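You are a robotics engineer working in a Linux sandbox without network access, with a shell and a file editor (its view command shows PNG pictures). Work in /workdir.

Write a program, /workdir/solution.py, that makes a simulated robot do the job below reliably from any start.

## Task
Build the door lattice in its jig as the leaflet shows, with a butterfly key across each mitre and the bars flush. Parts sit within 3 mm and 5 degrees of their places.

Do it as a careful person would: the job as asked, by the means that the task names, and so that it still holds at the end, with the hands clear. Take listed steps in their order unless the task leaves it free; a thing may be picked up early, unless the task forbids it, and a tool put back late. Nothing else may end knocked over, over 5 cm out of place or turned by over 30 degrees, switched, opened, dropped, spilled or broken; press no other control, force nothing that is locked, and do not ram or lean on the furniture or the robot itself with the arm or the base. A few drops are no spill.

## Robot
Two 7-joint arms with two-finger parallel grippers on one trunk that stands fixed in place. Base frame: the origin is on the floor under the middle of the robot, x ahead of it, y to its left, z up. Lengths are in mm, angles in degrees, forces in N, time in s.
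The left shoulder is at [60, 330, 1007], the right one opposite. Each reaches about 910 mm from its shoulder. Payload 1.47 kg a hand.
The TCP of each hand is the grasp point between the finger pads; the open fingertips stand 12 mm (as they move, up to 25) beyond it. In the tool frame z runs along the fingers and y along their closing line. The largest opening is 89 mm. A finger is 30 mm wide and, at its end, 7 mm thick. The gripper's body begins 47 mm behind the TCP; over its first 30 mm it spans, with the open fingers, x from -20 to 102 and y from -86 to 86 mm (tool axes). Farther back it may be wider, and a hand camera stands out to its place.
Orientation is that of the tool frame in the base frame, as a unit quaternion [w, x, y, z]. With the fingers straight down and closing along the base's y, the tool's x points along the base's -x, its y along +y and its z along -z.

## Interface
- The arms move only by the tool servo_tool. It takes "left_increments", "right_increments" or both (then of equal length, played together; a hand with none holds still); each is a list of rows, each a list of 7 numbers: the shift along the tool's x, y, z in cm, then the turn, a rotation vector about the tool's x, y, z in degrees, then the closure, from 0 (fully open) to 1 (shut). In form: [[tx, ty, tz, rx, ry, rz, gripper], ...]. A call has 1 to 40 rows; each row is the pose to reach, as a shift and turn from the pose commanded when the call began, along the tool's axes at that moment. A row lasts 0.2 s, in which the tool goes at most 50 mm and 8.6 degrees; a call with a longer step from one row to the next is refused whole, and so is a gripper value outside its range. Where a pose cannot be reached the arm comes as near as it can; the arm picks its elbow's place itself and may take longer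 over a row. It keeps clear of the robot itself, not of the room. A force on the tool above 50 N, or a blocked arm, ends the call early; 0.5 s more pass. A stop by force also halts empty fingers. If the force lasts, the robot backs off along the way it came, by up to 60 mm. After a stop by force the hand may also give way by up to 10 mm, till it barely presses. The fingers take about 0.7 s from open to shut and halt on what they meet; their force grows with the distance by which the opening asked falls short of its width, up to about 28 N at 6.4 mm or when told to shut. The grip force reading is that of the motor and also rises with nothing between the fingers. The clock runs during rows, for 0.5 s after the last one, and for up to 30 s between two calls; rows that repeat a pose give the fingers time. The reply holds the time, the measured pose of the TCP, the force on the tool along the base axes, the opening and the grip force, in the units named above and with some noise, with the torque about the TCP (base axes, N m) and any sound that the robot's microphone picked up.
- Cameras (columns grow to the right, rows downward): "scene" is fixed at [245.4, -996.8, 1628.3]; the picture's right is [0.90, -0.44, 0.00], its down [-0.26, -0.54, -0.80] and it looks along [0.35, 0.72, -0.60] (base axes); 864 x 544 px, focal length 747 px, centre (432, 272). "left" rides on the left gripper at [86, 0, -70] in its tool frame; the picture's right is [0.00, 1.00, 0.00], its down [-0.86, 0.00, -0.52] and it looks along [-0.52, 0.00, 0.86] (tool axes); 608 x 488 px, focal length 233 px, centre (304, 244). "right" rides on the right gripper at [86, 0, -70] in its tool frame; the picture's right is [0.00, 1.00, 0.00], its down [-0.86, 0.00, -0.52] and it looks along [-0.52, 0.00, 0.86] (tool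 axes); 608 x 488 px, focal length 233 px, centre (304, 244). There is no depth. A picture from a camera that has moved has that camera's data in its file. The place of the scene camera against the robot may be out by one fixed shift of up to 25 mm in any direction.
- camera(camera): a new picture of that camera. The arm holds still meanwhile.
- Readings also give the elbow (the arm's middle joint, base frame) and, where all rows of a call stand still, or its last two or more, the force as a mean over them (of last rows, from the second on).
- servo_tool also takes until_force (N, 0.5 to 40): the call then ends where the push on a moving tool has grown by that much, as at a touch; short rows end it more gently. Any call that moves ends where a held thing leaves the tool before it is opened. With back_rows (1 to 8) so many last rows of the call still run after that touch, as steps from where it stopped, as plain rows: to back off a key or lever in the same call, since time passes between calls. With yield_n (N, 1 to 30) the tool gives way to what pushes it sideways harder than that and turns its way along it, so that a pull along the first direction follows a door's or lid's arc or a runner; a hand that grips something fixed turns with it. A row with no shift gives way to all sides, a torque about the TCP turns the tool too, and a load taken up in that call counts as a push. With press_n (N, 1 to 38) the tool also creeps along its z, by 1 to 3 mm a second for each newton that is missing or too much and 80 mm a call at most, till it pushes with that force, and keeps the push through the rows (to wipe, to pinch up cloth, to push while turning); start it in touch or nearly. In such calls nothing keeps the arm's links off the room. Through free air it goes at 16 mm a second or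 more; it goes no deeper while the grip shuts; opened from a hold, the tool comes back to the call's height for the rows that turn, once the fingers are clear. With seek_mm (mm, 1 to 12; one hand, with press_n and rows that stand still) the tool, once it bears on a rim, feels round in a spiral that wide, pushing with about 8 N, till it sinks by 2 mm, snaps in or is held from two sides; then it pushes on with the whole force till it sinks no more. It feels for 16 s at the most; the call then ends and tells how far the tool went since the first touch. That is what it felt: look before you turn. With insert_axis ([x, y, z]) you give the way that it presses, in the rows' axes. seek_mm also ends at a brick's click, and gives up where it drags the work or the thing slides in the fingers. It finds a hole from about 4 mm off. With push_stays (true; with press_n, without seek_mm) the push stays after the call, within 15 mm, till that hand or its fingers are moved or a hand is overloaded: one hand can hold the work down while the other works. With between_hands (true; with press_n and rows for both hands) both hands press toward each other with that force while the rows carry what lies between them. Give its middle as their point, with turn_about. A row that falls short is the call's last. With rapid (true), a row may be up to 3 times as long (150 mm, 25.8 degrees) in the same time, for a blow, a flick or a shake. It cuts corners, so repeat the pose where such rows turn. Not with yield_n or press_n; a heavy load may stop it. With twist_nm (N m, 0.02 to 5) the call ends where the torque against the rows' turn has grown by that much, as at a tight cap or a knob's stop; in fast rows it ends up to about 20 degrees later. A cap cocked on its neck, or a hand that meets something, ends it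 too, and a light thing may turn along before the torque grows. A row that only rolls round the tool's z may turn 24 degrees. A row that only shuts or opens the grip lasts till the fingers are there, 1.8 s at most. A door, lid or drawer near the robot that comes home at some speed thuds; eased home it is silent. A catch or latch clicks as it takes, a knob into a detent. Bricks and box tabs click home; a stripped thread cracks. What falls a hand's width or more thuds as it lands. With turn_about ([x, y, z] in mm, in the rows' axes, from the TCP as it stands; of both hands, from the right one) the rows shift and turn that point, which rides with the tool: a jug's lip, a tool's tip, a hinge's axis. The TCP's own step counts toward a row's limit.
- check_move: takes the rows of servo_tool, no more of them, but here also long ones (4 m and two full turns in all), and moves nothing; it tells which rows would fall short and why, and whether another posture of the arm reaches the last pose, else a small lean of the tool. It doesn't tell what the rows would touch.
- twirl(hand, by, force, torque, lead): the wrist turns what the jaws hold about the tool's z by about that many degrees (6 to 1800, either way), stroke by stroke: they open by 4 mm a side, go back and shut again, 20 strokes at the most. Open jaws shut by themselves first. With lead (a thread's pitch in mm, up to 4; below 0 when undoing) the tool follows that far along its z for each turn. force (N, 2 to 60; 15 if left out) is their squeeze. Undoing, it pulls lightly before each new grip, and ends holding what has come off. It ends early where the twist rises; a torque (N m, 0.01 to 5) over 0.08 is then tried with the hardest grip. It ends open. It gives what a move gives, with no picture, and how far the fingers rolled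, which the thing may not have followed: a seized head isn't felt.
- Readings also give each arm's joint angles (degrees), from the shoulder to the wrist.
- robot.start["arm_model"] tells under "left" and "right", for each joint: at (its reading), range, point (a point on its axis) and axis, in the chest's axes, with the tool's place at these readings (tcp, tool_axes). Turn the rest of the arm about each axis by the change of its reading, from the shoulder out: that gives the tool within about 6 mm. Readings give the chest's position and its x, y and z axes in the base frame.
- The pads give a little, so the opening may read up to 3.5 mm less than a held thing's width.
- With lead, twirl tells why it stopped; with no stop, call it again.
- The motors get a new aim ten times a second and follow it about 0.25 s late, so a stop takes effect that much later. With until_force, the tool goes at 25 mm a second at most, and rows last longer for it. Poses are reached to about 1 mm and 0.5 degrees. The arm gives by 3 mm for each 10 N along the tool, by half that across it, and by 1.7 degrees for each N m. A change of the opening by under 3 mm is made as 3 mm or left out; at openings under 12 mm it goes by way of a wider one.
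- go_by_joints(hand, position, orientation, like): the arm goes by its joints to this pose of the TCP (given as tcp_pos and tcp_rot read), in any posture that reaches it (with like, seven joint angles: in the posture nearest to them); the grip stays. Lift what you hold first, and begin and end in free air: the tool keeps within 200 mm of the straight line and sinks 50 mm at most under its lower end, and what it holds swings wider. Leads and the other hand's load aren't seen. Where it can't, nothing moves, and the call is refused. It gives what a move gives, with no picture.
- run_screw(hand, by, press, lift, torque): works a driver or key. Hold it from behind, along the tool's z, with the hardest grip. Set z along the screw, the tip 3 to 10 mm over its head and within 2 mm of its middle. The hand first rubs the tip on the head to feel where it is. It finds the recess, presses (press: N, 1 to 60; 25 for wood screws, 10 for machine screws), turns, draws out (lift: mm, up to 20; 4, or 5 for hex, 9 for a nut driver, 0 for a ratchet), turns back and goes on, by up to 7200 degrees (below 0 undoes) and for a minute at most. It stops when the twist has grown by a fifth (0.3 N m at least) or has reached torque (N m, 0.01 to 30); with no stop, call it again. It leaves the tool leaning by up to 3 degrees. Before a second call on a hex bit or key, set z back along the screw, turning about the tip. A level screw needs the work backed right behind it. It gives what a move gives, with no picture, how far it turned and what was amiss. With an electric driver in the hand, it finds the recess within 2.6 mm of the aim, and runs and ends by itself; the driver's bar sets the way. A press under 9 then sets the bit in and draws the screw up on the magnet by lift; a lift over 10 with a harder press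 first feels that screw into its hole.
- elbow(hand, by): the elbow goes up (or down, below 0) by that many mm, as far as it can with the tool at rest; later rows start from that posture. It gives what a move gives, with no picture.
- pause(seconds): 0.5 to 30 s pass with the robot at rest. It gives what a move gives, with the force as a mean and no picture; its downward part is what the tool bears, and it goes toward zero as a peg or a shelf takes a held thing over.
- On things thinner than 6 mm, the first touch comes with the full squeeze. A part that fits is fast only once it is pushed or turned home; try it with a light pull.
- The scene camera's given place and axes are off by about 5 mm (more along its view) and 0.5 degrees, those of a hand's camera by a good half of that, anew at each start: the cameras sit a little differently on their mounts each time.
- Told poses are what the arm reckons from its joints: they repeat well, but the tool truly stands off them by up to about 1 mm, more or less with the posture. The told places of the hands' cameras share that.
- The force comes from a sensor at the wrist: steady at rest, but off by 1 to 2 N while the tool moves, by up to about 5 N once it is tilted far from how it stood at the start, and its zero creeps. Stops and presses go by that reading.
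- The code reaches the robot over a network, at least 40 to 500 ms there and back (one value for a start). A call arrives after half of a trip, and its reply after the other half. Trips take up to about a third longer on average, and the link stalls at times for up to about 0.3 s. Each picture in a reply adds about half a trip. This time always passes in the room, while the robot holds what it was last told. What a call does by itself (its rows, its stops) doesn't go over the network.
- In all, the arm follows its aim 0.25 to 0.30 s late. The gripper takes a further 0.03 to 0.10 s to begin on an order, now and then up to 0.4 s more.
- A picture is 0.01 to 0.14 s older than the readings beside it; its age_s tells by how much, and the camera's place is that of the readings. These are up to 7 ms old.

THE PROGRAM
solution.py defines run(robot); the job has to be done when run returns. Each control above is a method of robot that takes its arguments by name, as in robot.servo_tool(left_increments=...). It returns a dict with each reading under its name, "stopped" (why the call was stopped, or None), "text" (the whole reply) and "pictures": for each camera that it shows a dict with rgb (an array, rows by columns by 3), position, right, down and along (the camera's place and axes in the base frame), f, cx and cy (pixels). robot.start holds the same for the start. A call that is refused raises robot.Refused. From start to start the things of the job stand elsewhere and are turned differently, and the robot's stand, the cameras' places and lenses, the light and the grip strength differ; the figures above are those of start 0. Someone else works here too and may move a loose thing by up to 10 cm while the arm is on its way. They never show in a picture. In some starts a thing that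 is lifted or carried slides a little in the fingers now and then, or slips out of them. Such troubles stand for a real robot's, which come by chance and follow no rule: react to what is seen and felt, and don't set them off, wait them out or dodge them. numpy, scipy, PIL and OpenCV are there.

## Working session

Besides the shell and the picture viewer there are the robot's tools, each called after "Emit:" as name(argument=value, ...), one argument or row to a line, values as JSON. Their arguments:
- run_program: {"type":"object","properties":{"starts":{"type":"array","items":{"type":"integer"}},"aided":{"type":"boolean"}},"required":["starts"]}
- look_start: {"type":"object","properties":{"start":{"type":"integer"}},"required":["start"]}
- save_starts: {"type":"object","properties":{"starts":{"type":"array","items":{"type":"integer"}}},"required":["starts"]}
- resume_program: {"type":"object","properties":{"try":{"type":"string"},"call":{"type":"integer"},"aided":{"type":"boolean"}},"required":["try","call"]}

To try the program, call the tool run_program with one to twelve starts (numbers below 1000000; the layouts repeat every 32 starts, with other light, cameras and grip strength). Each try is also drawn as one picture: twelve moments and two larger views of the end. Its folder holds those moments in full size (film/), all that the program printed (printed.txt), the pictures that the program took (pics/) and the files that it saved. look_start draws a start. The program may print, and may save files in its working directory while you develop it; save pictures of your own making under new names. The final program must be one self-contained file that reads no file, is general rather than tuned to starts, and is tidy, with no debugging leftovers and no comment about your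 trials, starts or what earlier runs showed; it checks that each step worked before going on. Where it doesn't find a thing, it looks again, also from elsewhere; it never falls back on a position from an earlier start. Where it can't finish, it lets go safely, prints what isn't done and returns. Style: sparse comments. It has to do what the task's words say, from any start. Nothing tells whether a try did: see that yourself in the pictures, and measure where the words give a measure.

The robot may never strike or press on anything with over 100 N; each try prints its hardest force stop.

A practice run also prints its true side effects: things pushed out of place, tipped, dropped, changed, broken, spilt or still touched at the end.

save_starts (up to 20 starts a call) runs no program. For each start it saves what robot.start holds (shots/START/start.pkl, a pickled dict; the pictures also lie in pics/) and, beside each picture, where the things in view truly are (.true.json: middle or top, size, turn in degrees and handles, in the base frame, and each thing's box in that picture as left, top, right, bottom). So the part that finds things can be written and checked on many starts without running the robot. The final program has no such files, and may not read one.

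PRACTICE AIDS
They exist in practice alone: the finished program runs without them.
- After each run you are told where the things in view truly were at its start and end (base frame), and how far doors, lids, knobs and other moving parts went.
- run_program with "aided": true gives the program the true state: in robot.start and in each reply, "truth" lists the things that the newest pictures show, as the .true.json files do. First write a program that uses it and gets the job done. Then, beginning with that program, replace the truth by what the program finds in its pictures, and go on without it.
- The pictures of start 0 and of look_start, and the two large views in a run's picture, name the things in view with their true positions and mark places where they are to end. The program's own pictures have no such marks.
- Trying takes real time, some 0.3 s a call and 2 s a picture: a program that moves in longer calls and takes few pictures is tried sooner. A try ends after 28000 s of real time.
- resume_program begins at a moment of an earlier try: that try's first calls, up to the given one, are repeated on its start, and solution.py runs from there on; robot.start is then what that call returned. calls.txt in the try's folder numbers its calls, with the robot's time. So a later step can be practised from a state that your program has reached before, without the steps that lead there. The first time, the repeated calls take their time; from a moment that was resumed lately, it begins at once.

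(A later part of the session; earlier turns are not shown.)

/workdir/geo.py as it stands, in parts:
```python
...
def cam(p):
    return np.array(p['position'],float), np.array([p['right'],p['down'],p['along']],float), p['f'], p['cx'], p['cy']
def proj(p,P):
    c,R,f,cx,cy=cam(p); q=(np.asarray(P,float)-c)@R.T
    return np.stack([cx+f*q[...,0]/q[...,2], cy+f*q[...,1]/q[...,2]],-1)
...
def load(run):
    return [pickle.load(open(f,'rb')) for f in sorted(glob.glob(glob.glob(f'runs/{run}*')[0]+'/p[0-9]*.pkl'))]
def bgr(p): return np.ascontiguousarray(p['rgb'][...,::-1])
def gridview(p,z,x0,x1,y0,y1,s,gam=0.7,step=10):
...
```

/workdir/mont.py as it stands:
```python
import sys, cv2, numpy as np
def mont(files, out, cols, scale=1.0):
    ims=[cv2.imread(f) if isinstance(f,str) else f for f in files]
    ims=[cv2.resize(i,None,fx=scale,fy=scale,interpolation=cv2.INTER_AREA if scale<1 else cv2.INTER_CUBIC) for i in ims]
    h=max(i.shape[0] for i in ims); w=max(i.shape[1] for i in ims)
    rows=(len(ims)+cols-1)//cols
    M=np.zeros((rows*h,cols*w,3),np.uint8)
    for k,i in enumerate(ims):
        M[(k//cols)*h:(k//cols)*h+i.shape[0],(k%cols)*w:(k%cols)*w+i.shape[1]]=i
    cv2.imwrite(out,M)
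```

Emit:
run_program(
  starts=[4],
)

```text
start 4: the program ran to its end; ended at 99 s after 87 calls; force stops 0; side effects: none; picture: runs/008_start4/film.png
truly, at the start (base frame, mm): 
truly, at the end (base frame, mm): 
mm [ 0.5  0.3 -3. ] [ 0.69 -0.12  0.  ] [-0.17 -0.04  1.09] 4.7 57.5
1.4mm [ 0.1 -0.1  1.4] [ 0.39  0.1  -0.4 ] [-0.17 -0.04  1.09] 4.7 58.3
1.4mm [ 0.6  0.8 -1.4] [-0.1  -0.58 -0.1 ] [-0.17 -0.04  1.09] 4.7 59.1
1.4mm [0.7 0.5 1.4] [ 0.38 -0.41 -0.4 ] [-0.17 -0.04  1.09] 4.6 60.0
1.4mm [ 0.1 -0.5 -1.4] [0.24 0.08 0.  ] [-0.17 -0.04  1.09] 4.7 60.9
1.4mm [-0.   0.3  1.4] [-0.16 -0.39  0.5 ] [-0.17 -0.04  1.09] 4.6 61.7
1.4mm [-0.5  0.2 -1.4] [ 0.36 -0.34 -0.3 ] [-0.17 -0.04  1.09] 4.7 62.5
bob [0.2 0.3 0. ] [ 0.08 -0.52 -0.3 ] [-0.17 -0.04  1.09] 4.7 63.6
bob [-0.5 -0.3  0. ] [ 0.16 -0.16  0.5 ] [-0.17 -0.04  1.09] 4.7 64.6
bob [-0.2 -0.5  0. ] [0.23 0.11 0.6 ] [-0.17 -0.04  1.09] 4.8 65.6
bob [ 0.7 -0.2  0. ] [0.34 0.01 0.3 ] [-0.17 -0.04  1.09] 4.8 66.7
creep [0.2 0.  0. ] [-0.26  0.11 -0.1 ] [-0.17 -0.04  1.09] 4.8 67.5
creep [0.2 0.  0. ] [-0.36  0.11  0.  ] [-0.17 -0.04  1.09] 4.8 68.5
creep [0.2 0.  0. ] [-0.56  0.11  0.  ] [-0.17 -0.04  1.09] 4.8 69.3
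creep [0.2 0.  0. ] [ 0.34 -0.29  0.  ] [-0.17 -0.04  1.09] 4.7 70.1
creep [0.2 0.  0. ] [ 0.04 -0.29  0.1 ] [-0.17 -0.04  1.09] 4.8 71.0
creep [0.2 0.  0. ] [-0.16 -0.29  0.1 ] [-0.17 -0.04  1.09] 4.8 71.8
creep [0.2 0.  0. ] [-0.36 -0.29  0.1 ] [-0.17 -0.04  1.09] 4.8 72.6
creep [0.2 0.  0. ] [-0.56 -0.29  0.1 ] [-0.17 -0.04  1.09] 4.8 73.5
turn [0 0 0] [-0.56 -0.39  0.1 ] [-0.17 -0.04  0.94] 4.8 74.3
turn [0 0 0] [-0.56 -0.29  0.1 ] [-0.17 -0.04  0.79] 4.8 75.1
turn [0 0 0] [-0.56 -0.29  0.1 ] [-0.17 -0.04  0.64] 4.8 76.0
turn [0 0 0] [-0.56 -0.39  0.  ] [-0.16 -0.01  0.97] 4.6 76.8
turn [0 0 0] [-0.56 -0.39  0.1 ] [-0.16 -0.01  0.82] 4.6 77.6
turn [0 0 0] [-0.56 -0.39  0.1 ] [-0.16 -0.01  0.67] 4.6 78.4
21mm [ 0  0 21] [-0.16 -0.69 -0.2 ] [-0.16 -0.01  0.67] 3.7 80.5
21mm [  0   0 -21] [-0.46 -0.49 -0.6 ] [-0.16 -0.01  0.67] 4.8 82.5
21mm [ 0  0 21] [-0.46 -0.69 -0.1 ] [-0.16 -0.01  0.67] 3.9 84.5
21mm [  0   0 -21] [-0.16 -0.09 -0.5 ] [-0.16 -0.01  0.67] 5.0 86.5
21mm uf [ 0  0 21] [-0.36 -0.19 -0.2 ] [-0.16 -0.01  0.67] 4.0 88.6
21mm uf [  0   0 -21] [ 0.14 -0.29 -0.8 ] [-0.02  0.05  0.68] 5.1 90.6
21mm uf [ 0  0 21] [-0.06 -0.09 -0.3 ] [-0.16 -0.01  0.67] 4.2 92.6
21mm uf [  0   0 -21] [ 0.14 -0.69 -0.7 ] [-0.16 -0.01  0.67] 5.3 94.7
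40mm [  0   0 -40] [-1.06 -0.89 -0.4 ] [-0.16 -0.01  0.67] 9.0 95.7
40mm [ 0  0 40] [-0.26 -0.19  0.1 ] [-0.06 -0.05  0.69] 5.3 96.7
40mm [  0   0 -40] [-0.36 -0.99  0.1 ] [-0.08  0.14  1.07] 8.8 97.7
40mm [ 0  0 40] [-0.16 -0.29 -0.5 ] [-0.12  0.04  1.08] 5.1 98.8
```

```bash
cd /workdir; head -45 runs/008*/printed.txt | cut -c1-200
```

```text
goj right [ 450. -520. 1000.] err [ 0.2 -0.5 -0.3] [-0.08  0.11 -0.01] want [-27. -15.   0. 130.   1.  55.  -7.] got [-25.4, -15.2, -1.0, 130.1, 0.9, 55.2, -6.8] fkerr [ 0.1 -0.1 -0.2] None 3.6 rt 1.9
goj left [560. 100. 900.] err [0.2 0.5 0. ] [-0.13  0.09  0.17] want [ 22.   7.   3. 131.  35.  17. -52.] got [20.9, 7.0, 3.8, 130.6, 35.4, 16.9, -52.1] fkerr [ 0.2 -0.7  0.7] None 6.1 rt 1.4
3mm [ 0.1 -0.1  3. ] [-0.65 -0.05  0.5 ] [-0.04 -0.07  0.1 ] 3.6 7.0
3mm [ 0.3  0.  -3. ] [ 0.29 -0.49  0.  ] [-0.16 -0.05  0.03] 3.7 7.8
3mm [-0.2  0.1  3. ] [-0.59 -0.53 -0.2 ] [-0.16 -0.05  0.03] 3.6 8.6
3mm [ 0.5  0.4 -3. ] [ 0.39 -0.01  0.  ] [-0.16 -0.05  0.03] 3.8 9.4
3mm [-0.3 -0.5  3. ] [ 0.17 -0.71  0.6 ] [-0.03 -0.11 -0.04] 3.6 10.3
3mm [-0.2  0.  -3. ] [-0.58 -0.42 -0.1 ] [-0.1   0.08  0.06] 3.8 11.1
1.4mm [-0.9 -0.1  1.4] [-0.45  0.06  0.  ] [-0.16 -0.05  0.03] 3.8 12.0
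1.4mm [-0.5 -0.3 -1.4] [-0.35 -1.04  0.2 ] [-0.16 -0.05  0.03] 3.9 12.8
1.4mm [-0.2 -0.1  1.4] [-0.24 -0.92  0.1 ] [-0.16 -0.05  0.03] 3.8 13.6
1.4mm [ 0.2  0.4 -1.4] [-0.3  -0.33  0.4 ] [-0.16 -0.05  0.03] 3.9 14.4
1.4mm [-0.1  0.5  1.4] [-0.25 -0.78  0.1 ] [-0.16 -0.05  0.03] 3.8 15.3
1.4mm [-0.3  0.1 -1.4] [ 0.12 -1.02  0.2 ] [-0.16 -0.05  0.03] 3.9 16.1
bob [0.4 0.  0. ] [-0.05 -0.06  0.5 ] [-0.16 -0.05  0.03] 3.9 17.1
bob [-0.3 -0.4  0. ] [-0.25 -0.59 -0.1 ] [-0.13 -0.06 -0.07] 3.9 18.2
bob [-0.2  0.1  0. ] [-0.16 -0.58  0.2 ] [-0.16 -0.05  0.03] 3.9 19.2
bob [-0.4 -0.1  0. ] [-0.46 -0.39 -0.3 ] [-0.16 -0.05  0.03] 4.0 20.2
creep [0.2 0.  0. ] [-0.46 -0.49  0.1 ] [-0.16 -0.05  0.03] 4.0 21.1
creep [0.2 0.  0. ] [-0.66 -0.49  0.  ] [-0.16 -0.05  0.03] 4.0 21.9
creep [0.2 0.  0. ] [-0.86 -0.49  0.  ] [-0.16 -0.05  0.03] 4.0 22.7
creep [0.2 0.  0. ] [-0.16 -0.79 -0.2 ] [-0.1   0.08  0.06] 4.0 23.6
creep [0.2 0.  0. ] [-0.26 -0.69 -0.1 ] [-0.16 -0.05  0.03] 4.0 24.4
creep [0.2 0.  0. ] [-0.46 -0.69 -0.1 ] [-0.16 -0.05  0.03] 4.0 25.2
creep [0.2 0.  0. ] [-0.66 -0.69 -0.1 ] [-0.16 -0.05  0.03] 4.0 26.1
creep [0.2 0.  0. ] [-0.96 -0.69 -0.1 ] [-0.16 -0.05  0.03] 4.0 26.9
turn [0 0 0] [-0.96 -0.69 -0.1 ] [-0.16 -0.05 -0.12] 4.0 27.7
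turn [0 0 0] [-0.96 -0.69 -0.1 ] [-0.16 -0.05 -0.27] 4.0 28.6
turn [0 0 0] [-0.86 -0.69 -0.1 ] [-0.14  0.    0.1 ] 3.9 29.4
turn [0 0 0] [-0.96 -0.79 -0.1 ] [-0.14  0.   -0.05] 3.9 30.2
turn [0 0 0] [-0.96 -0.69 -0.1 ] [-0.14  0.   -0.2 ] 3.9 31.1
turn [0 0 0] [-0.96 -0.79 -0.1 ] [-0.17 -0.04  0.19] 3.8 31.9
21mm [ 0  0 21] [-0.46 -0.69  0.  ] [-0.17 -0.04  0.19] 2.8 33.9
21mm [  0   0 -21] [-0.56 -0.79 -0.1 ] [-0.17 -0.04  0.19] 3.9 36.0
21mm [ 0  0 21] [-0.06  0.01 -0.1 ] [-0.17 -0.04  0.19] 3.0 38.0
21mm [  0   0 -21] [-0.56 -0.59 -0.5 ] [-0.17 -0.04  0.19] 4.1 40.0
21mm uf [ 0  0 21] [-0.66 -0.69 -0.3 ] [-0.17 -0.04  0.19] 3.2 42.0
21mm uf [  0   0 -21] [-0.46 -0.59 -0.2 ] [-0.17 -0.04  0.19] 4.3 44.1
21mm uf [ 0  0 21] [-0.46 -1.09 -0.1 ] [-0.17 -0.04  0.19] 3.4 46.1
21mm uf [  0   0 -21] [-0.56 -0.39 -0.6 ] [-0.17 -0.04  0.19] 4.4 48.1
40mm [  0   0 -40] [-0.86 -1.09  0.1 ] [-0.17 -0.04  0.19] 8.1 49.2
40mm [ 0  0 40] [-0.86 -0.39 -0.3 ] [-0.07 -0.08  0.21] 4.5 50.4
40mm [  0   0 -40] [-0.36 -0.39 -0.5 ] [-0.17 -0.04  0.19] 8.3 51.4
40mm [ 0  0 40] [-0.66 -0.19 -0.5 ] [-0.07 -0.08  0.21] 4.6 52.4
refused it found no way there; nothing moved [ 34.  62.   2.  49.   4.  61. -12.] 0.7847852647101585
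```

```bash
cd /workdir; cat > meas.py <<'E'
from geo import *
from scipy.spatial.transform import Rotation as Rot
from scipy.spatial import cKDTree
from scipy.ndimage import gaussian_filter1d
np.set_printoptions(precision=2,suppress=True,linewidth=170)
def rv(w): return cv2.Rodrigues(np.asarray(w,float))[0]
def box(x0,x1,y0,y1,z0,z1): return ([(x0,y0),(x1,y0),(x1,y1),(x0,y1)],z0,z1)
D0=dict(jo=145,ji=125.5,jf=8,jb=17,jl=70,jp=92.5,jph=11, rl=125,rw=32,ri=93,rh=22,p1=26,p2=67,pw=4.4,pd=5,pz=3,sc=16,sl=14.3,sa=4.7,sb=7.9,sz=12,
  kl=14,ka=4.5,kb=7.5,kh=18,bl=98,bw=4,bh=18,n1=26,n2=67,nw=4.5,nz=9,rackz=4,cx=303.5,cy=243.5,fs=0.,k1=0.)
def jig(d):
    o,i,l=d['jo'],d['ji'],d['jl']; P=[box(-o,o,-o,o,0,d['jf']),box(-d['jp'],d['jp'],-d['jp'],d['jp'],d['jf'],d['jph'])]
    for a in (1,-1):
        for b in (1,-1): P+=[box(a*i,a*o,b*l,b*o,d['jf'],d['jb']),box(a*l,a*i,b*i,b*o,d['jf'],d['jb'])]
    return P
def rail(d):
    w=d['rw']/2; L=d['rl']; I=d['ri']; h=d['rh']; P=[]; y=w-d['pd']; e=d['p2']+d['pw']
    P.append(box(-e,e,-w,y,0,h)); P.append(box(-d['p1']+d['pw'],d['p1']-d['pw'],y,w,0,h)); P.append(box(-e,e,y,w,0,d['pz']))
    for s in (1,-1):
        P.append(box(s*(d['p1']+d['pw']),s*(d['p2']-d['pw']),y,w,0,h))
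        A=np.array([L,-w]); B=np.array([I,w]); m=(B-A)/np.linalg.norm(B-A); n=np.array([-m[1],m[0]]); c=A+(B-A)*d['sc']/d['rw']
        a0,a1,b0,b1=c-m*d['sa'],c+m*d['sa'],c-m*d['sb']+n*d['sl'],c+m*d['sb']+n*d['sl']; f=np.array([b0[0],-w])
        for poly,z0,z1 in (([(e,-w),A,B,(e,w)],0,d['sz']),([f,A,a0,b0],d['sz'],h),([(e,-w),f,b0,b1],d['sz'],h),([b1,a1,B,(e,w)],d['sz'],h),([(e,-w),b1,(e,w),(e,0)],d['sz'],h)):
            P.append((np.array(poly)*[s,1],z0,z1))
    return P
def key(d): return [([(0,-d['ka']),(s*d['kl'],-d['kb']),(s*d['kl'],d['kb']),(0,d['ka'])],0,d['kh']) for s in (1,-1)]
def bar(d,up=False,z=0):
    L,w,h,nz=d['bl'],d['bw'],d['bh'],d['nz']; e=[-L,-d['n2']-d['nw'],-d['n2']+d['nw'],-d['n1']-d['nw'],-d['n1']+d['nw']]; e+=[-x for x in e[::-1]]
    a,b=((h-nz,h),(0,h-nz)) if up else ((0,nz),(nz,h))
    return [box(-L,L,-w,w,a[0]+z,a[1]+z)]+[box(e[i],e[i+1],-w,w,b[0]+z,b[1]+z) for i in range(0,10,2)]
MOD=dict(jig=jig,rail=rail,key=key,bar=bar,lo=lambda d:bar(d,False,d['rackz']),up=lambda d:bar(d,True,d['rackz']))
def verts(P): return np.array([[(*v,z) for z in (z0,z1) for v in poly] for poly,z0,z1 in P],float)
ED=[(i,(i+1)%4) for i in range(4)]+[(4+i,4+(i+1)%4) for i in range(4)]+[(i,i+4) for i in range(4)]
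def planes(V):
    N=np.zeros((len(V),6,3)); Dd=np.zeros((len(V),6)); c=V.mean(1)
    for k,(a,b,e) in enumerate([(0,1,4),(1,2,5),(2,3,6),(3,0,7),(0,1,2),(4,5,6)]):
        n=np.cross(V[:,b]-V[:,a],V[:,e]-V[:,a]); n/=np.linalg.norm(n,axis=1)[:,None]; n*=np.sign(((V[:,a]-c)*n).sum(1))[:,None]
        N[:,k]=n; Dd[:,k]=(n*V[:,a]).sum(1)
    return N,Dd
def samples(V,step=1.5):
    N,Dd=planes(V); S=[]
    for k,v in enumerate(V):
        for i,j in ED:
            n=max(1,int(np.linalg.norm(v[i]-v[j])/step)); S+=[(k,i,j,(t+.5)/n) for t in range(n)]
    S=np.array(S); P,T=at(V,S)
    u=np.cross(T,[.3,.5,.81]); u/=np.linalg.norm(u,axis=1)[:,None]; w=np.cross(T,u); cnt=0
    for a in np.arange(24)*np.pi/12:
        Q=P+.03*(np.cos(a)*u+np.sin(a)*w); cnt=cnt+((np.einsum('nk,mfk->nmf',Q,N)<=Dd+1e-9).all(2)).any(1)
    k=(cnt!=12)&(cnt<24); S=S[k];P=P[k];cnt=cnt[k]
    drop={j for i,j in cKDTree(P).query_pairs(step*.4)}; k=[i for i in range(len(S)) if i not in drop]
    return S[k],cnt[k]<12
def at(V,S):
    k,i,j=S[:,:3].astype(int).T; t=S[:,3:]; T=V[k,j]-V[k,i]
    return V[k,i]+t*T,T/np.linalg.norm(T,axis=1)[:,None]
def hidden(P,c,N,Dd):
    d=c-P; d/=np.linalg.norm(d,axis=1)[:,None]
    a=np.einsum('nk,mfk->nmf',d,N); b=Dd-.02-np.einsum('nk,mfk->nmf',P,N); t=b/np.where(abs(a)<1e-9,1e-9,a)
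    return (np.where(a<0,t,0).max(2).clip(0)<np.where(a>=0,t,1e9).min(2)).any(1)
def handmask(p):
    m=np.zeros((488,608),np.uint8); m[420:]=1; w=p['width']/2; tip=np.interp(p['width'],[0,18,36,53,71,89],[25,25.5,24.6,22.5,18.6,12.4])
    for s in (1,-1):
        for b in (box(-16,16,s*w,s*(w+13),tip-45,tip),box(-17,17,s*(w-2),s*95,-45,tip-32)):
            uv=proj(p,verts([b])[0]@p['R'].T+p['tcp']); cv2.fillConvexPoly(m,cv2.convexHull(uv.astype(np.int32)),1)
    return cv2.dilate(m,np.ones((21,21)))
class Prob:
    def __init__(s,pics,objs,free,zt=740):
        s.pics=pics; s.objs=objs; s.free=free; s.d=dict(D0)
        s.x=np.r_[np.zeros(12),zt,np.array([o[1:] for o in objs],float).ravel(),[D0[k] for k in free],np.zeros(6*len(pics))]
        s.sig=np.r_[[3,3,3,.4,.4,.4]*2,10,np.full(3*len(objs),50),np.full(len(free),3),[.4,.4,.4,.05,.05,.05]*len(pics)]; s.x0=s.x.copy()
        s.masks=[handmask(p) for p in pics]
    def un(s,x):
        n=13+3*len(s.objs); d=dict(s.d); d.update(zip(s.free,x[n:n+len(s.free)])); return x[:12].reshape(2,6),x[12],x[13:n].reshape(-1,3),d,x[n+len(s.free):].reshape(-1,6)
    def campose(s,k,he,pp):
        c,R,f,_,_=cam(s.pics[k]); e=he[int(s.pics[k]['hand']=='right')]+pp[k]; Rt=s.pics[k]['R']
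        return c+Rt@e[:3],R@rv(Rt@np.radians(e[3:])).T,f
    def pj(s,P,c,R,f,d):
        q=(P-c)@R.T; u=q[:,:2]/q[:,2:].clip(1); u=u*(1+d['k1']/100*(u**2).sum(1,keepdims=True).clip(0,4))
        return u*(f+d['fs'])+[d['cx'],d['cy']]
    def world(s,x):
        he,zt,O,d,pp=s.un(x); V={k:at(verts(MOD[k](d)),s.S[k][0]) for k in s.S}; Ps=[];Ts=[]
        for o,(a,b,y) in zip(s.objs,O):
            R=rv([0,0,np.radians(y)]); Ps.append(V[o[0]][0]@R.T+[a,b,zt]); Ts.append(V[o[0]][1]@R.T)
        return np.vstack(Ps),np.vstack(Ts)
    def measure(s,rng):
        he,zt,O,d,pp=s.un(s.x); V={k:verts(MOD[k](d)) for k in {o[0] for o in s.objs}}; s.S={k:samples(V[k],3 if k=='jig' else 1.5) for k in V}
        P,T=s.world(s.x); cvx=np.concatenate([s.S[o[0]][1] for o in s.objs]); s.M=[]; s.vis=[]
        for k,p in enumerate(s.pics):
            c,R,f=s.campose(k,he,pp); uv=s.pj(P,c,R,f,d); dist=((P-c)@R.T)[:,2]
            i=np.where((dist>30)&(np.linalg.norm(P-c,axis=1)<330)&(uv>12).all(1)&(uv<[596,476]).all(1))[0]; i=i[s.masks[k][uv[i,1].astype(int),uv[i,0].astype(int)]==0]
            for o,(a,b,y) in zip(s.objs,O):
                Q=rv([0,0,np.radians(y)]); t=np.array([a,b,zt]); L=(P[i]-t)@Q; v=V[o[0]].reshape(-1,3)
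                near=np.where(((L>v.min(0)-50)&(L<v.max(0)+50)).all(1))[0]
                if len(near): i=np.delete(i,near[hidden(L[near],(c-t)@Q,*planes(V[o[0]]))])
            u=uv[i]; t=s.pj(P[i]+T[i]*.1,c,R,f,d)-u; ln=np.linalg.norm(t,axis=1); t/=ln[:,None]; n=t[:,::-1]*[1,-1]; s.vis.append(u)
            ok=ln>.04
            pr=cKDTree(u).query_pairs(3.5,output_type='ndarray')
            if len(pr):
                dd=u[pr[:,0]]-u[pr[:,1]]
                for a in (0,1): ok[pr[abs((dd*n[pr[:,a]]).sum(1))>.3,a]]=False
            i,u,n,t=i[ok],u[ok],n[ok],t[ok]
            if not len(i): s.M.append((i,u,n,np.zeros(0))); continue
            o=np.arange(-rng-3,rng+3.01,.25); img=p['rgb'].astype(np.float32); pr=0
            for a in (-1,0,1):
                g=(u[:,None]+a*t[:,None]+o[None,:,None]*n[:,None]).astype(np.float32); pr=pr+cv2.remap(img,g[...,0],g[...,1],cv2.INTER_CUBIC)/3
            G=np.linalg.norm(gaussian_filter1d(pr,2.5,axis=1,order=1),axis=2)*4
            pk=(G>=np.roll(G,1,1))&(G>np.roll(G,-1,1))&(abs(o)<=rng); j=(G*pk*np.exp(-.5*(o/rng*1.3)**2)).argmax(1); r=np.arange(len(j)); good=pk[r,j]&(G[r,j]>5)
            j=j.clip(1,len(o)-2); a,b,e=G[r,j-1],G[r,j],G[r,j+1]; off=o[j]+.25*.5*(a-e)/np.minimum(a-2*b+e,-1e-6)
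            w=np.minimum(b/15,1)*np.where(cvx[i]&(P[i,2]>zt+.5),1,.5)
            s.M.append((i[good],(u+n*off[:,None])[good],n[good],w[good]))
    def res(s,x,P=None,only=None):
        he,zt,O,d,pp=s.un(x)
        if P is None: P=s.world(x)[0]
        return np.concatenate([((s.pj(P[i],*s.campose(k,he,pp),d)-u)*n).sum(1) if only in (None,k) else s.r0[k] for k,(i,u,n,w) in enumerate(s.M)])
    def step(s,rng):
        s.measure(rng); P=s.world(s.x)[0]; r=s.res(s.x); s.r0=np.split(r,np.cumsum([len(m[0]) for m in s.M])[:-1]); n0=len(s.x)-6*len(s.pics)
        J=np.stack([(s.res(s.x+np.eye(len(s.x))[k]*1e-3,P if k<12 or k>=n0 else None,(k-n0)//6 if k>=n0 else None)-r)/1e-3 for k in range(len(s.x))],1)
        w0=np.concatenate([m[3] for m in s.M]); dx=np.zeros(len(s.x))
        for it in range(6):
            e=r+J@dx; w=w0/(1+(e/max(.25,rng/6))**2)/1.0
            H=J.T@(J*w[:,None])+np.diag(s.sig**-2.); dx=-np.linalg.solve(H,J.T@(w*r)+(s.x-s.x0)/s.sig**2)
        s.x+=dx; s.cov=np.sqrt(np.diag(np.linalg.inv(H))); print(rng,len(r),'med',np.median(abs(r)).round(3),np.median(abs(r+J@dx)).round(3))
    def show(s):
        he,zt,O,d,pp=s.un(s.x); print('he',he,'zt',zt,'sd',s.cov[:13]); print(O.tolist().__repr__()[:0],O.round(2).tolist()); print({k:round(float(d[k]),2) for k in s.free}); print('pp rms',pp.std(0))
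    def draw(s,k,sc=3):
        im=cv2.resize((255*(bgr(s.pics[k])/255.)**.7).astype(np.uint8),None,fx=sc,fy=sc,interpolation=cv2.INTER_CUBIC)
        for u in ((s.vis[k]+.5)*sc).astype(int): im[u[1],u[0]]=(0,255,255); im[u[1]-1,u[0]]=(0,255,255)
        return im
E
python3 -c "
from geo import *; from mont import *
P=load('007')
a=gridview(P[0],760,360,860,-300,480,1,step=50)
b=gridview(P[12],758,360,860,-480,100,1,1,step=50)
cv2.imwrite('tmp/a.png',np.hstack([a,b]))
"
```

```text
(no output)
```

View /workdir/tmp/a.png

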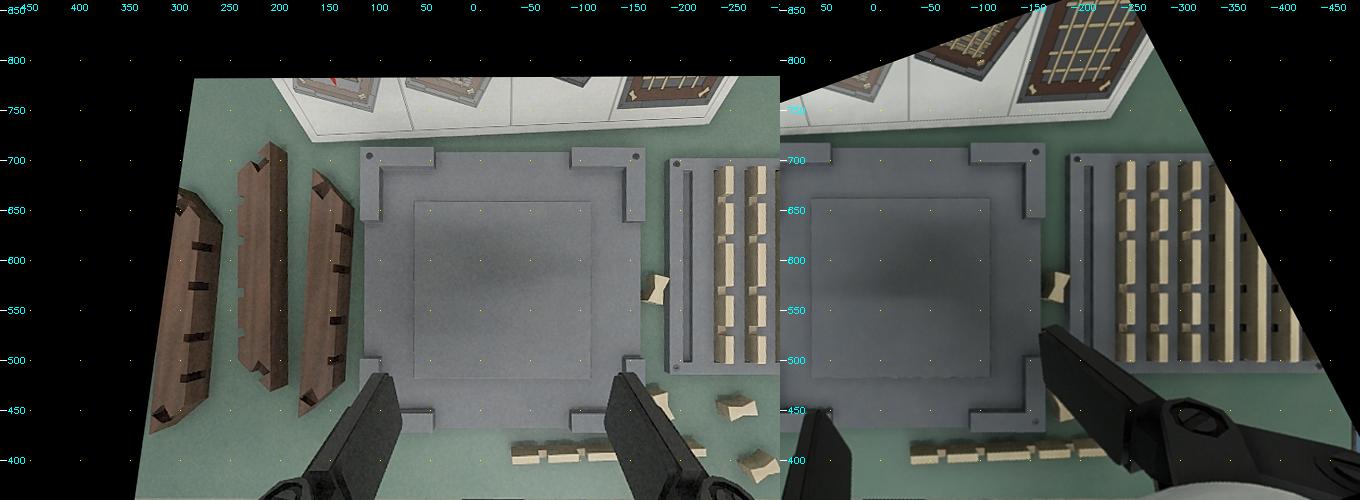

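```bash
cd /workdir; cat > m1.py <<'E'
from meas import *
from mont import *
P=load('007')[:24]+load('006')[6:15]+load('006')[18:28]
objs=[('jig',572,-19,0),('rail',567,160,176.8),('rail',594,229,0.2),('rail',549,303,172.8),('key',445,-264,-80),('key',570,-177,-5),('key',452,-181,12),('key',390,-277,-60),
 ('lo',595,-242,0),('lo',595,-274,0),('lo',595,-306,0),('up',595,-339,0),('up',595,-371,0),('up',595,-403,0),('up',595,-435,0),('bar',402,-128,-88)]
p=Prob(P,objs,[k for k in D0 if k not in('cx','cy','fs','k1')])
for r in (8,6,5,4,3,3,2,2): p.step(r)
p.show(); pickle.dump(p,open('tmp/prob.pkl','wb'))
E
time python3 m1.py
```

```text
8 58680 med 3.298 0.383
6 57510 med 0.326 0.19
5 57003 med 0.187 0.174
4 56137 med 0.17 0.16
3 55707 med 0.157 0.146
3 55631 med 0.147 0.143
2 55008 med 0.138 0.133
2 54866 med 0.133 0.128
he [[-0.73 -2.44  0.72 -0.06  0.1  -0.07]
 [-1.22 -0.3   1.95 -0.04 -0.24  0.12]] zt 738.9962398061194 sd [0.22 0.1  0.49 0.02 0.02 0.02 0.22 0.1  0.49 0.02 0.02 0.02 0.51]
 [[570.42, -20.05, -0.05], [566.11, 159.86, 176.77], [593.29, 226.7, 0.28], [549.13, 303.83, 175.22], [447.92, -263.73, -77.61], [570.87, -178.54, -14.53], [451.24, -183.39, 15.1], [391.89, -281.91, -57.93], [595.33, -244.82, -0.02], [595.43, -276.9, 0.0], [595.49, -308.94, -0.01], [595.47, -340.94, 0.04], [595.47, -373.02, 0.04], [595.45, -405.07, 0.07], [595.41, -437.15, 0.08], [402.07, -127.71, -87.61]]
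{'jo': 144.68, 'ji': 125.45, 'jf': 7.33, 'jb': 16.33, 'jl': 70.19, 'jp': 92.07, 'jph': 9.2, 'rl': 124.74, 'rw': 31.99, 'ri': 92.85, 'rh': 21.75, 'p1': 25.99, 'p2': 65.98, 'pw': 4.32, 'pd': 5.95, 'pz': -0.06, 'sc': 15.92, 'sl': 14.22, 'sa': 4.91, 'sb': 8.4, 'sz': 13.78, 'kl': 13.86, 'ka': 4.43, 'kb': 7.76, 'kh': 16.45, 'bl': 98.27, 'bw': 3.98, 'bh': 14.86, 'n1': 26.0, 'n2': 65.98, 'nw': 4.48, 'nz': 5.58, 'rackz': 7.38}
pp rms [0.72 0.98 0.99 0.06 0.04 0.04]
real	0m30.696s
user	0m37.460s
sys	0m2.964s
```

```bash
cd /workdir; cat > m2.py <<'E'
from meas import *
import meas
from mont import *
p0=pickle.load(open('tmp/prob.pkl','rb'))
he,zt,O,d,pp=p0.un(p0.x); d.update(pz=0.01,nz=8,bh=16,rackz=6); D0.update(d)
free=[k for k in D0 if k not in('pz',)]
p=Prob(p0.pics,[(o[0],*v) for o,v in zip(p0.objs,O)],free,zt); p.x[:12]=he.ravel(); p.x[-pp.size:]=pp.ravel(); p.sig[-pp.size:]=[.8,.8,.8,.05,.05,.05]*len(pp)
for r in (4,3,3,2,2,2,1.5,1.5): p.step(r)
p.show(); pickle.dump(p,open('tmp/prob2.pkl','wb'))
he,zt,O,d,pp=p.un(p.x)
for q,e in zip(p.pics,pp): print(q['hand'],q['tcp'].round(),q['R'][:,2].round(1),(q['R']@e[:3]),q['R']@e[3:])
mont([p.draw(2)[330:930,200:1700],p.draw(18)[200:1100,200:1700]],'tmp/a.png',1)
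E
time python3 m2.py
```

```text
4 57268 med 0.191 0.15
3 56296 med 0.146 0.14
3 56234 med 0.14 0.138
2 55694 med 0.135 0.126
2 55362 med 0.125 0.125
2 55447 med 0.125 0.124
1.5 54913 med 0.121 0.117
1.5 54705 med 0.117 0.117
he [[-0.68 -2.18  1.09 -0.04  0.12 -0.07]
 [-1.04 -0.12  2.2  -0.03 -0.24  0.13]] zt 739.1385283306869 sd [0.41 0.21 0.9  0.02 0.02 0.03 0.4  0.2  0.9  0.02 0.02 0.03 0.91]
 [[570.4, -19.99, -0.05], [566.07, 159.93, 176.77], [593.24, 226.76, 0.28], [549.09, 303.85, 175.22], [447.85, -263.66, -77.61], [570.82, -178.51, -14.56], [451.19, -183.35, 15.06], [392.87, -283.97, -56.54], [595.13, -244.82, -0.03], [595.32, -276.88, -0.01], [595.34, -308.93, -0.03], [595.33, -340.92, 0.01], [595.32, -373.0, 0.01], [595.27, -405.04, 0.03], [595.16, -437.12, 0.04], [402.05, -127.65, -87.62]]
{'jo': 144.7, 'ji': 125.46, 'jf': 7.33, 'jb': 16.32, 'jl': 70.21, 'jp': 92.0, 'jph': 9.31, 'rl': 124.73, 'rw': 31.98, 'ri': 92.84, 'rh': 21.72, 'p1': 25.98, 'p2': 65.96, 'pw': 4.33, 'pd': 5.95, 'sc': 15.92, 'sl': 14.21, 'sa': 4.91, 'sb': 8.4, 'sz': 13.75, 'kl': 13.87, 'ka': 4.43, 'kb': 7.77, 'kh': 16.47, 'bl': 98.19, 'bw': 3.97, 'bh': 14.99, 'n1': 25.99, 'n2': 65.91, 'nw': 4.54, 'nz': 8.33, 'rackz': 7.35, 'cx': 303.67, 'cy': 243.09, 'fs': -0.52, 'k1': 0.0}
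pp rms [0.9  1.24 1.15 0.03 0.02 0.03]
left [516. -19. 920.] [ 0.4 -0.  -0.9] [ 0.31  0.62 -0.45] [0.01 0.   0.01]
left [544. 145. 841.] [ 0.2 -0.4 -0.9] [ 0.4   0.88 -0.15] [ 0.03 -0.01  0.04]
left [596. 216. 840.] [-0.2 -0.4 -0.9] [ 0.46  0.61 -0.56] [0.01 0.   0.03]
left [536. 129. 840.] [ 0.3  0.3 -0.9] [0.08 0.75 0.15] [ 0.   -0.01 -0.01]
left [470. 170. 851.] [ 0.2  0.  -1. ] [ 0.32  0.66 -0.04] [ 0.01 -0.02 -0.  ]
left [574. 169. 829.] [ 0.6 -0.  -0.8] [-0.26  0.68 -0.18] [ 0.01  0.02 -0.01]
left [480. 229. 835.] [ 0.  -0.5 -0.9] [ 0.37  0.86 -0.3 ] [ 0.02 -0.01  0.02]
left [561. 296. 844.] [-0.  -0.3 -0.9] [ 0.41  0.42 -0.25] [ 0.01 -0.01  0.03]
left [ 424. -112.  835.] [ 0.4 -0.3 -0.9] [ 0.    0.74 -0.84] [-0.01  0.02 -0.01]
left [ 492. -126.  824.] [ 0.6 -0.2 -0.8] [-0.39 -6.6   0.23] [-0.03  0.01 -0.02]
left [ 417. -169.  829.] [ 0.2 -0.5 -0.8] [ 0.57  1.14 -0.16] [ 0.04 -0.    0.03]
left [ 388. -109.  840.] [ 0.4  0.1 -0.9] [ 0.4  -2.72  4.15] [-0.08 -0.06  0.01]
right [519. -38. 920.] [ 0.4  0.1 -0.9] [-0.21  0.93 -0.79] [ 0.04 -0.    0.02]
right [ 544. -196.  830.] [ 0.2  0.4 -0.9] [-0.48  0.59 -0.48] [ 0.01  0.01 -0.01]
right [ 596. -346.  830.] [-0.2  0.4 -0.9] [-0.11  0.29 -0.26] [-0.02  0.    0.05]
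right [ 536. -290.  830.] [ 0.3 -0.3 -0.9] [ 0.57 -1.57  7.03] [-0.06 -0.01  0.  ]
right [ 468. -300.  842.] [ 0.2  0.  -1. ] [-0.11  1.02  0.2 ] [ 0.01 -0.04  0.03]
right [ 576. -331.  820.] [ 0.6 -0.  -0.8] [-0.3   0.87 -0.26] [0.06 0.02 0.03]
right [ 450. -309.  826.] [ 0.   0.5 -0.9] [-0.3   0.37 -0.66] [-0.02 -0.01 -0.02]
right [ 560. -353.  834.] [-0.  -0.3 -0.9] [ 0.23  0.51 -0.36] [-0.01 -0.02  0.06]
right [ 405. -237.  825.] [ 0.4  0.3 -0.9] [-0.59  0.45 -0.46] [-0.01  0.01 -0.04]
right [ 396. -222.  826.] [ 0.4 -0.3 -0.9] [-0.48  0.76 -0.68] [-0.01  0.01 -0.01]
right [ 398. -190.  820.] [ 0.2  0.5 -0.8] [-0.83  0.26 -0.75] [0.01 0.02 0.  ]
right [388. -91. 830.] [ 0.4 -0.1 -0.9] [ 0.07 -2.32  2.36] [-0.07 -0.02  0.02]
left [560. -60. 831.] [-0.3  0.  -1. ] [ 0.33 -0.19  0.2 ] [ 0.03 -0.02  0.02]
left [560.  20. 829.] [-0.3 -0.  -1. ] [-0.42 -0.94 -0.18] [-0.07  0.02 -0.06]
left [560. 100. 830.] [-0.3  0.  -1. ] [-0.28 -0.6  -0.32] [-0.01  0.03 -0.03]
left [560. 181. 830.] [-0.3  0.  -1. ] [-0.26 -0.2  -0.24] [-0.01  0.02 -0.01]
left [560. 260. 830.] [-0.3 -0.  -1. ] [-0.46 -0.57 -0.4 ] [-0.01  0.   -0.05]
left [641. 261. 830.] [-0.3 -0.  -1. ] [ 0.32 -0.28  0.05] [ 0.01 -0.01  0.  ]
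left [640. 181. 830.] [-0.3  0.  -1. ] [-0.06 -0.19 -0.29] [0.01 0.   0.02]
left [640.  99. 830.] [-0.3 -0.  -1. ] [-0.04 -0.18 -0.41] [ 0.05 -0.    0.03]
left [591. 148. 818.] [-0.1  0.1 -1. ] [-0.45 -0.32 -0.12] [-0.01  0.02 -0.06]
right [ 480. -100.  830.] [-0.3 -0.  -1. ] [ 0.41  0.14 -0.62] [ 0.    0.01 -0.07]
right [ 480. -180.  830.] [-0.3  0.  -1. ] [-0.32  1.02 -0.49] [0.03 0.01 0.01]
right [ 480. -260.  830.] [-0.3 -0.  -1. ] [ 0.04  0.67 -0.73] [0.03 0.01 0.  ]
right [ 560. -181.  831.] [-0.3  0.  -1. ] [ 0.23  0.44 -0.44] [ 0.02 -0.   -0.02]
right [ 560. -259.  829.] [-0.3  0.  -1. ] [ 0.22  0.49 -0.64] [ 0.02 -0.    0.01]
right [ 560. -341.  830.] [-0.3  0.  -1. ] [ 0.25 -0.04 -0.3 ] [-0.01 -0.02  0.01]
right [ 640. -340.  830.] [-0.3  0.  -1. ] [ 0.03 -0.17 -0.15] [ 0.01 -0.01 -0.04]
right [ 640. -260.  830.] [-0.2 -0.  -1. ] [ 0.29 -0.26 -0.7 ] [-0.03 -0.04 -0.07]
right [ 605. -312.  822.] [-0.1 -0.  -1. ] [-0.18  0.69 -0.3 ] [ 0.04 -0.03  0.08]
right [ 605. -312.  822.] [-0.1 -0.1 -1. ] [ 0.22  0.31 -0.4 ] [-0.03 -0.02 -0.02]
real	0m29.556s
user	0m36.423s
sys	0m2.608s
```

View /workdir/tmp/a.png

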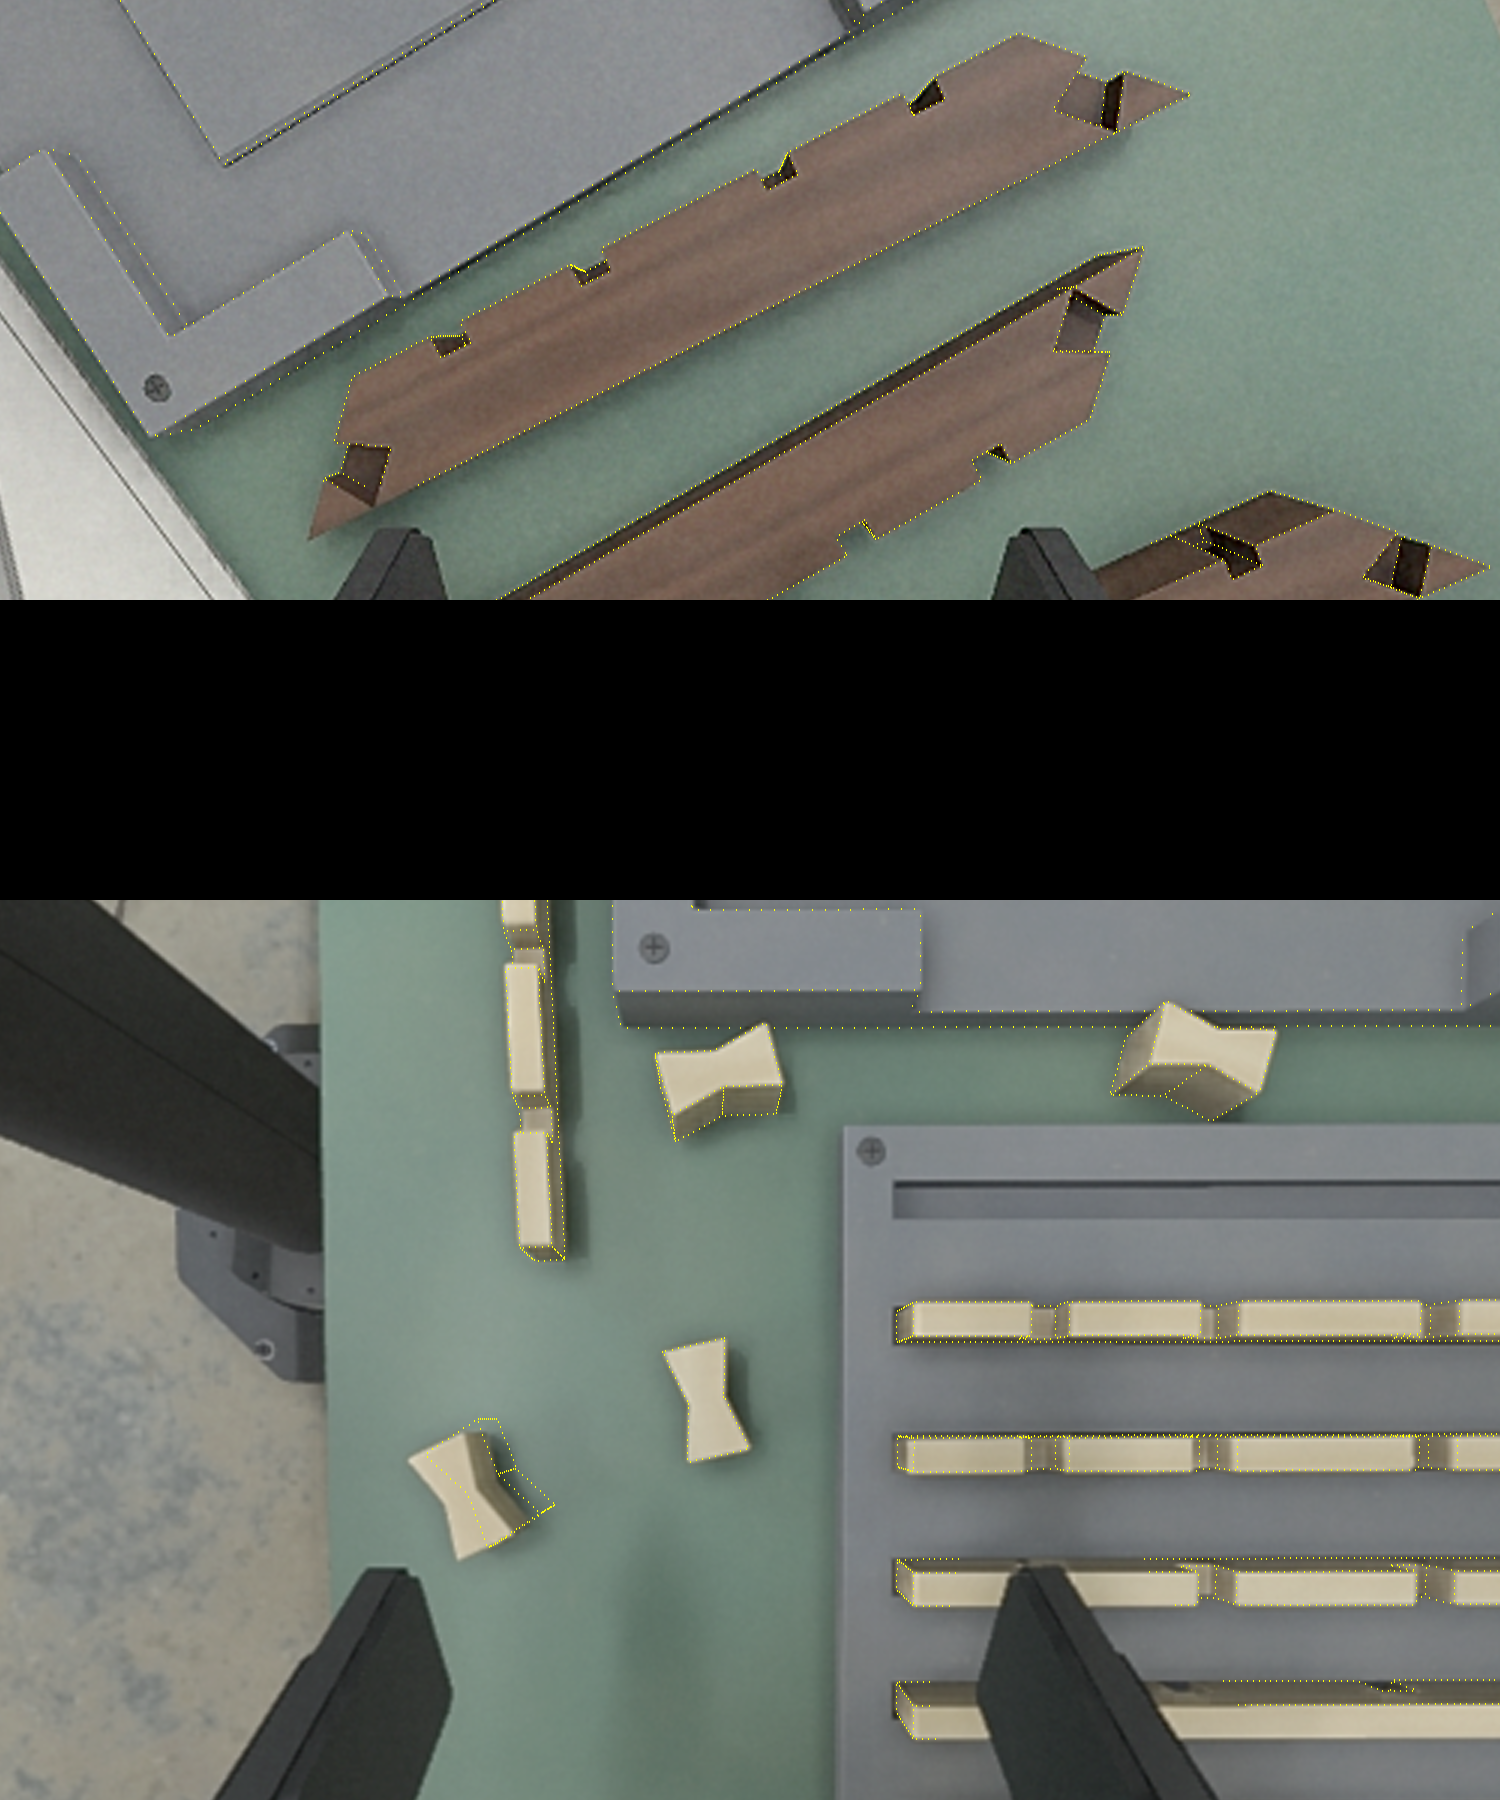

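```bash
cd /workdir; cat >> meas.py <<'E'
D0.update(ax=111,ay=130,ah=12,al=99,aw=4.6)
def rack(d):
    P=[box(-d['ax'],d['ax'],-d['ay'],d['ay'],0,d['rackz'])]+[box(s*d['al'],s*d['ax'],-d['ay'],d['ay'],d['rackz'],d['ah']) for s in (1,-1)]
    e=[-d['ay']]+[32*(k-3.5)+s*d['aw'] for k in range(8) for s in (-1,1)]+[d['ay']]
    return P+[box(-d['al'],d['al'],e[i],e[i+1],d['rackz'],d['ah']) for i in range(0,18,2)]
MOD['rack']=rack
E
cat > m2.py <<'E'
from meas import *
from mont import *
p0=pickle.load(open('tmp/prob2.pkl','rb'))
he,zt,O,d,pp=p0.un(p0.x); d.update(pz=0.01,nz=7.5,jph=10.3,jp=92.5,cx=303.5,cy=243.5,fs=0); D0.update(d); O[7]=(388.5,-279,-60)
free=[k for k in D0 if k not in('pz','fs','k1')]
keep=[i for i in range(len(pp)) if i not in (9,11,15,23)]; pp=pp[keep]
p=Prob([p0.pics[i] for i in keep],[(o[0],*v) for o,v in zip(p0.objs,O)]+[('rack',595.3,-325,0)],free,zt); p.x[:12]=he.ravel(); p.x[-pp.size:]=pp.ravel(); p.sig[-pp.size:]=[.5,.5,.5,.05,.05,.05]*len(pp)
for r in (4,3,3,2,2,2,1.5,1.5): p.step(r)
p.show(); pickle.dump(p,open('tmp/prob3.pkl','wb'))
def crop(k,P,sc=6,r=(50,38)):
    u=proj(p.pics[k],P).astype(int); im=p.draw(k,sc); return im[max(0,u[1]-r[1])*sc:(u[1]+r[1])*sc,max(0,u[0]-r[0])*sc:(u[0]+r[0])*sc]
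mont([crop(3,(520,290,750)),crop(6,(500,150,750)),crop(6,(465,170,755)),crop(3,(480,75,750)),crop(18,(402,-160,750)),crop(17,(530,-340,752))],'tmp/a.png',3)
E
time python3 m2.py
```

```text
4 59931 med 0.497 0.103
3 59846 med 0.098 0.094
3 60488 med 0.095 0.095
2 59989 med 0.095 0.094
2 60260 med 0.094 0.094
2 60004 med 0.094 0.094
1.5 59916 med 0.094 0.093
1.5 59865 med 0.093 0.093
he [[-0.25 -2.86 -0.17 -0.04  0.08 -0.09]
 [-0.87 -0.45  1.24 -0.04 -0.3   0.14]] zt 740.199362896262 sd [0.27 0.15 0.62 0.02 0.02 0.03 0.27 0.14 0.61 0.02 0.02 0.03 0.64]
 [[570.48, -20.4, -0.03], [566.09, 159.57, 176.79], [593.23, 226.42, 0.31], [549.05, 303.5, 175.24], [447.98, -264.13, -77.53], [570.9, -178.97, -14.61], [451.33, -183.83, 15.11], [386.55, -280.31, -68.14], [595.36, -245.3, -0.02], [595.41, -277.33, 0.01], [595.44, -309.34, -0.02], [595.39, -341.33, 0.0], [595.41, -373.37, -0.01], [595.41, -405.39, 0.01], [595.24, -437.42, 0.02], [402.43, -128.3, -87.62], [595.4, -325.34, -0.02]]
{'jo': 144.74, 'ji': 125.49, 'jf': 7.33, 'jb': 16.32, 'jl': 70.23, 'jp': 92.11, 'jph': 9.19, 'rl': 124.74, 'rw': 31.99, 'ri': 92.84, 'rh': 21.77, 'p1': 25.98, 'p2': 65.97, 'pw': 4.32, 'pd': 5.95, 'sc': 15.92, 'sl': 14.21, 'sa': 4.92, 'sb': 8.4, 'sz': 13.78, 'kl': 13.85, 'ka': 4.41, 'kb': 7.78, 'kh': 16.51, 'bl': 98.11, 'bw': 3.96, 'bh': 17.69, 'n1': 25.94, 'n2': 65.91, 'nw': 4.59, 'nz': 8.47, 'rackz': 4.71, 'cx': 303.57, 'cy': 243.35, 'ax': 112.8, 'ay': 130.77, 'ah': 9.34, 'al': 100.25, 'aw': 4.97}
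pp rms [0.24 0.3  0.2  0.03 0.03 0.04]
real	0m34.006s
user	0m39.858s
sys	0m2.995s
```

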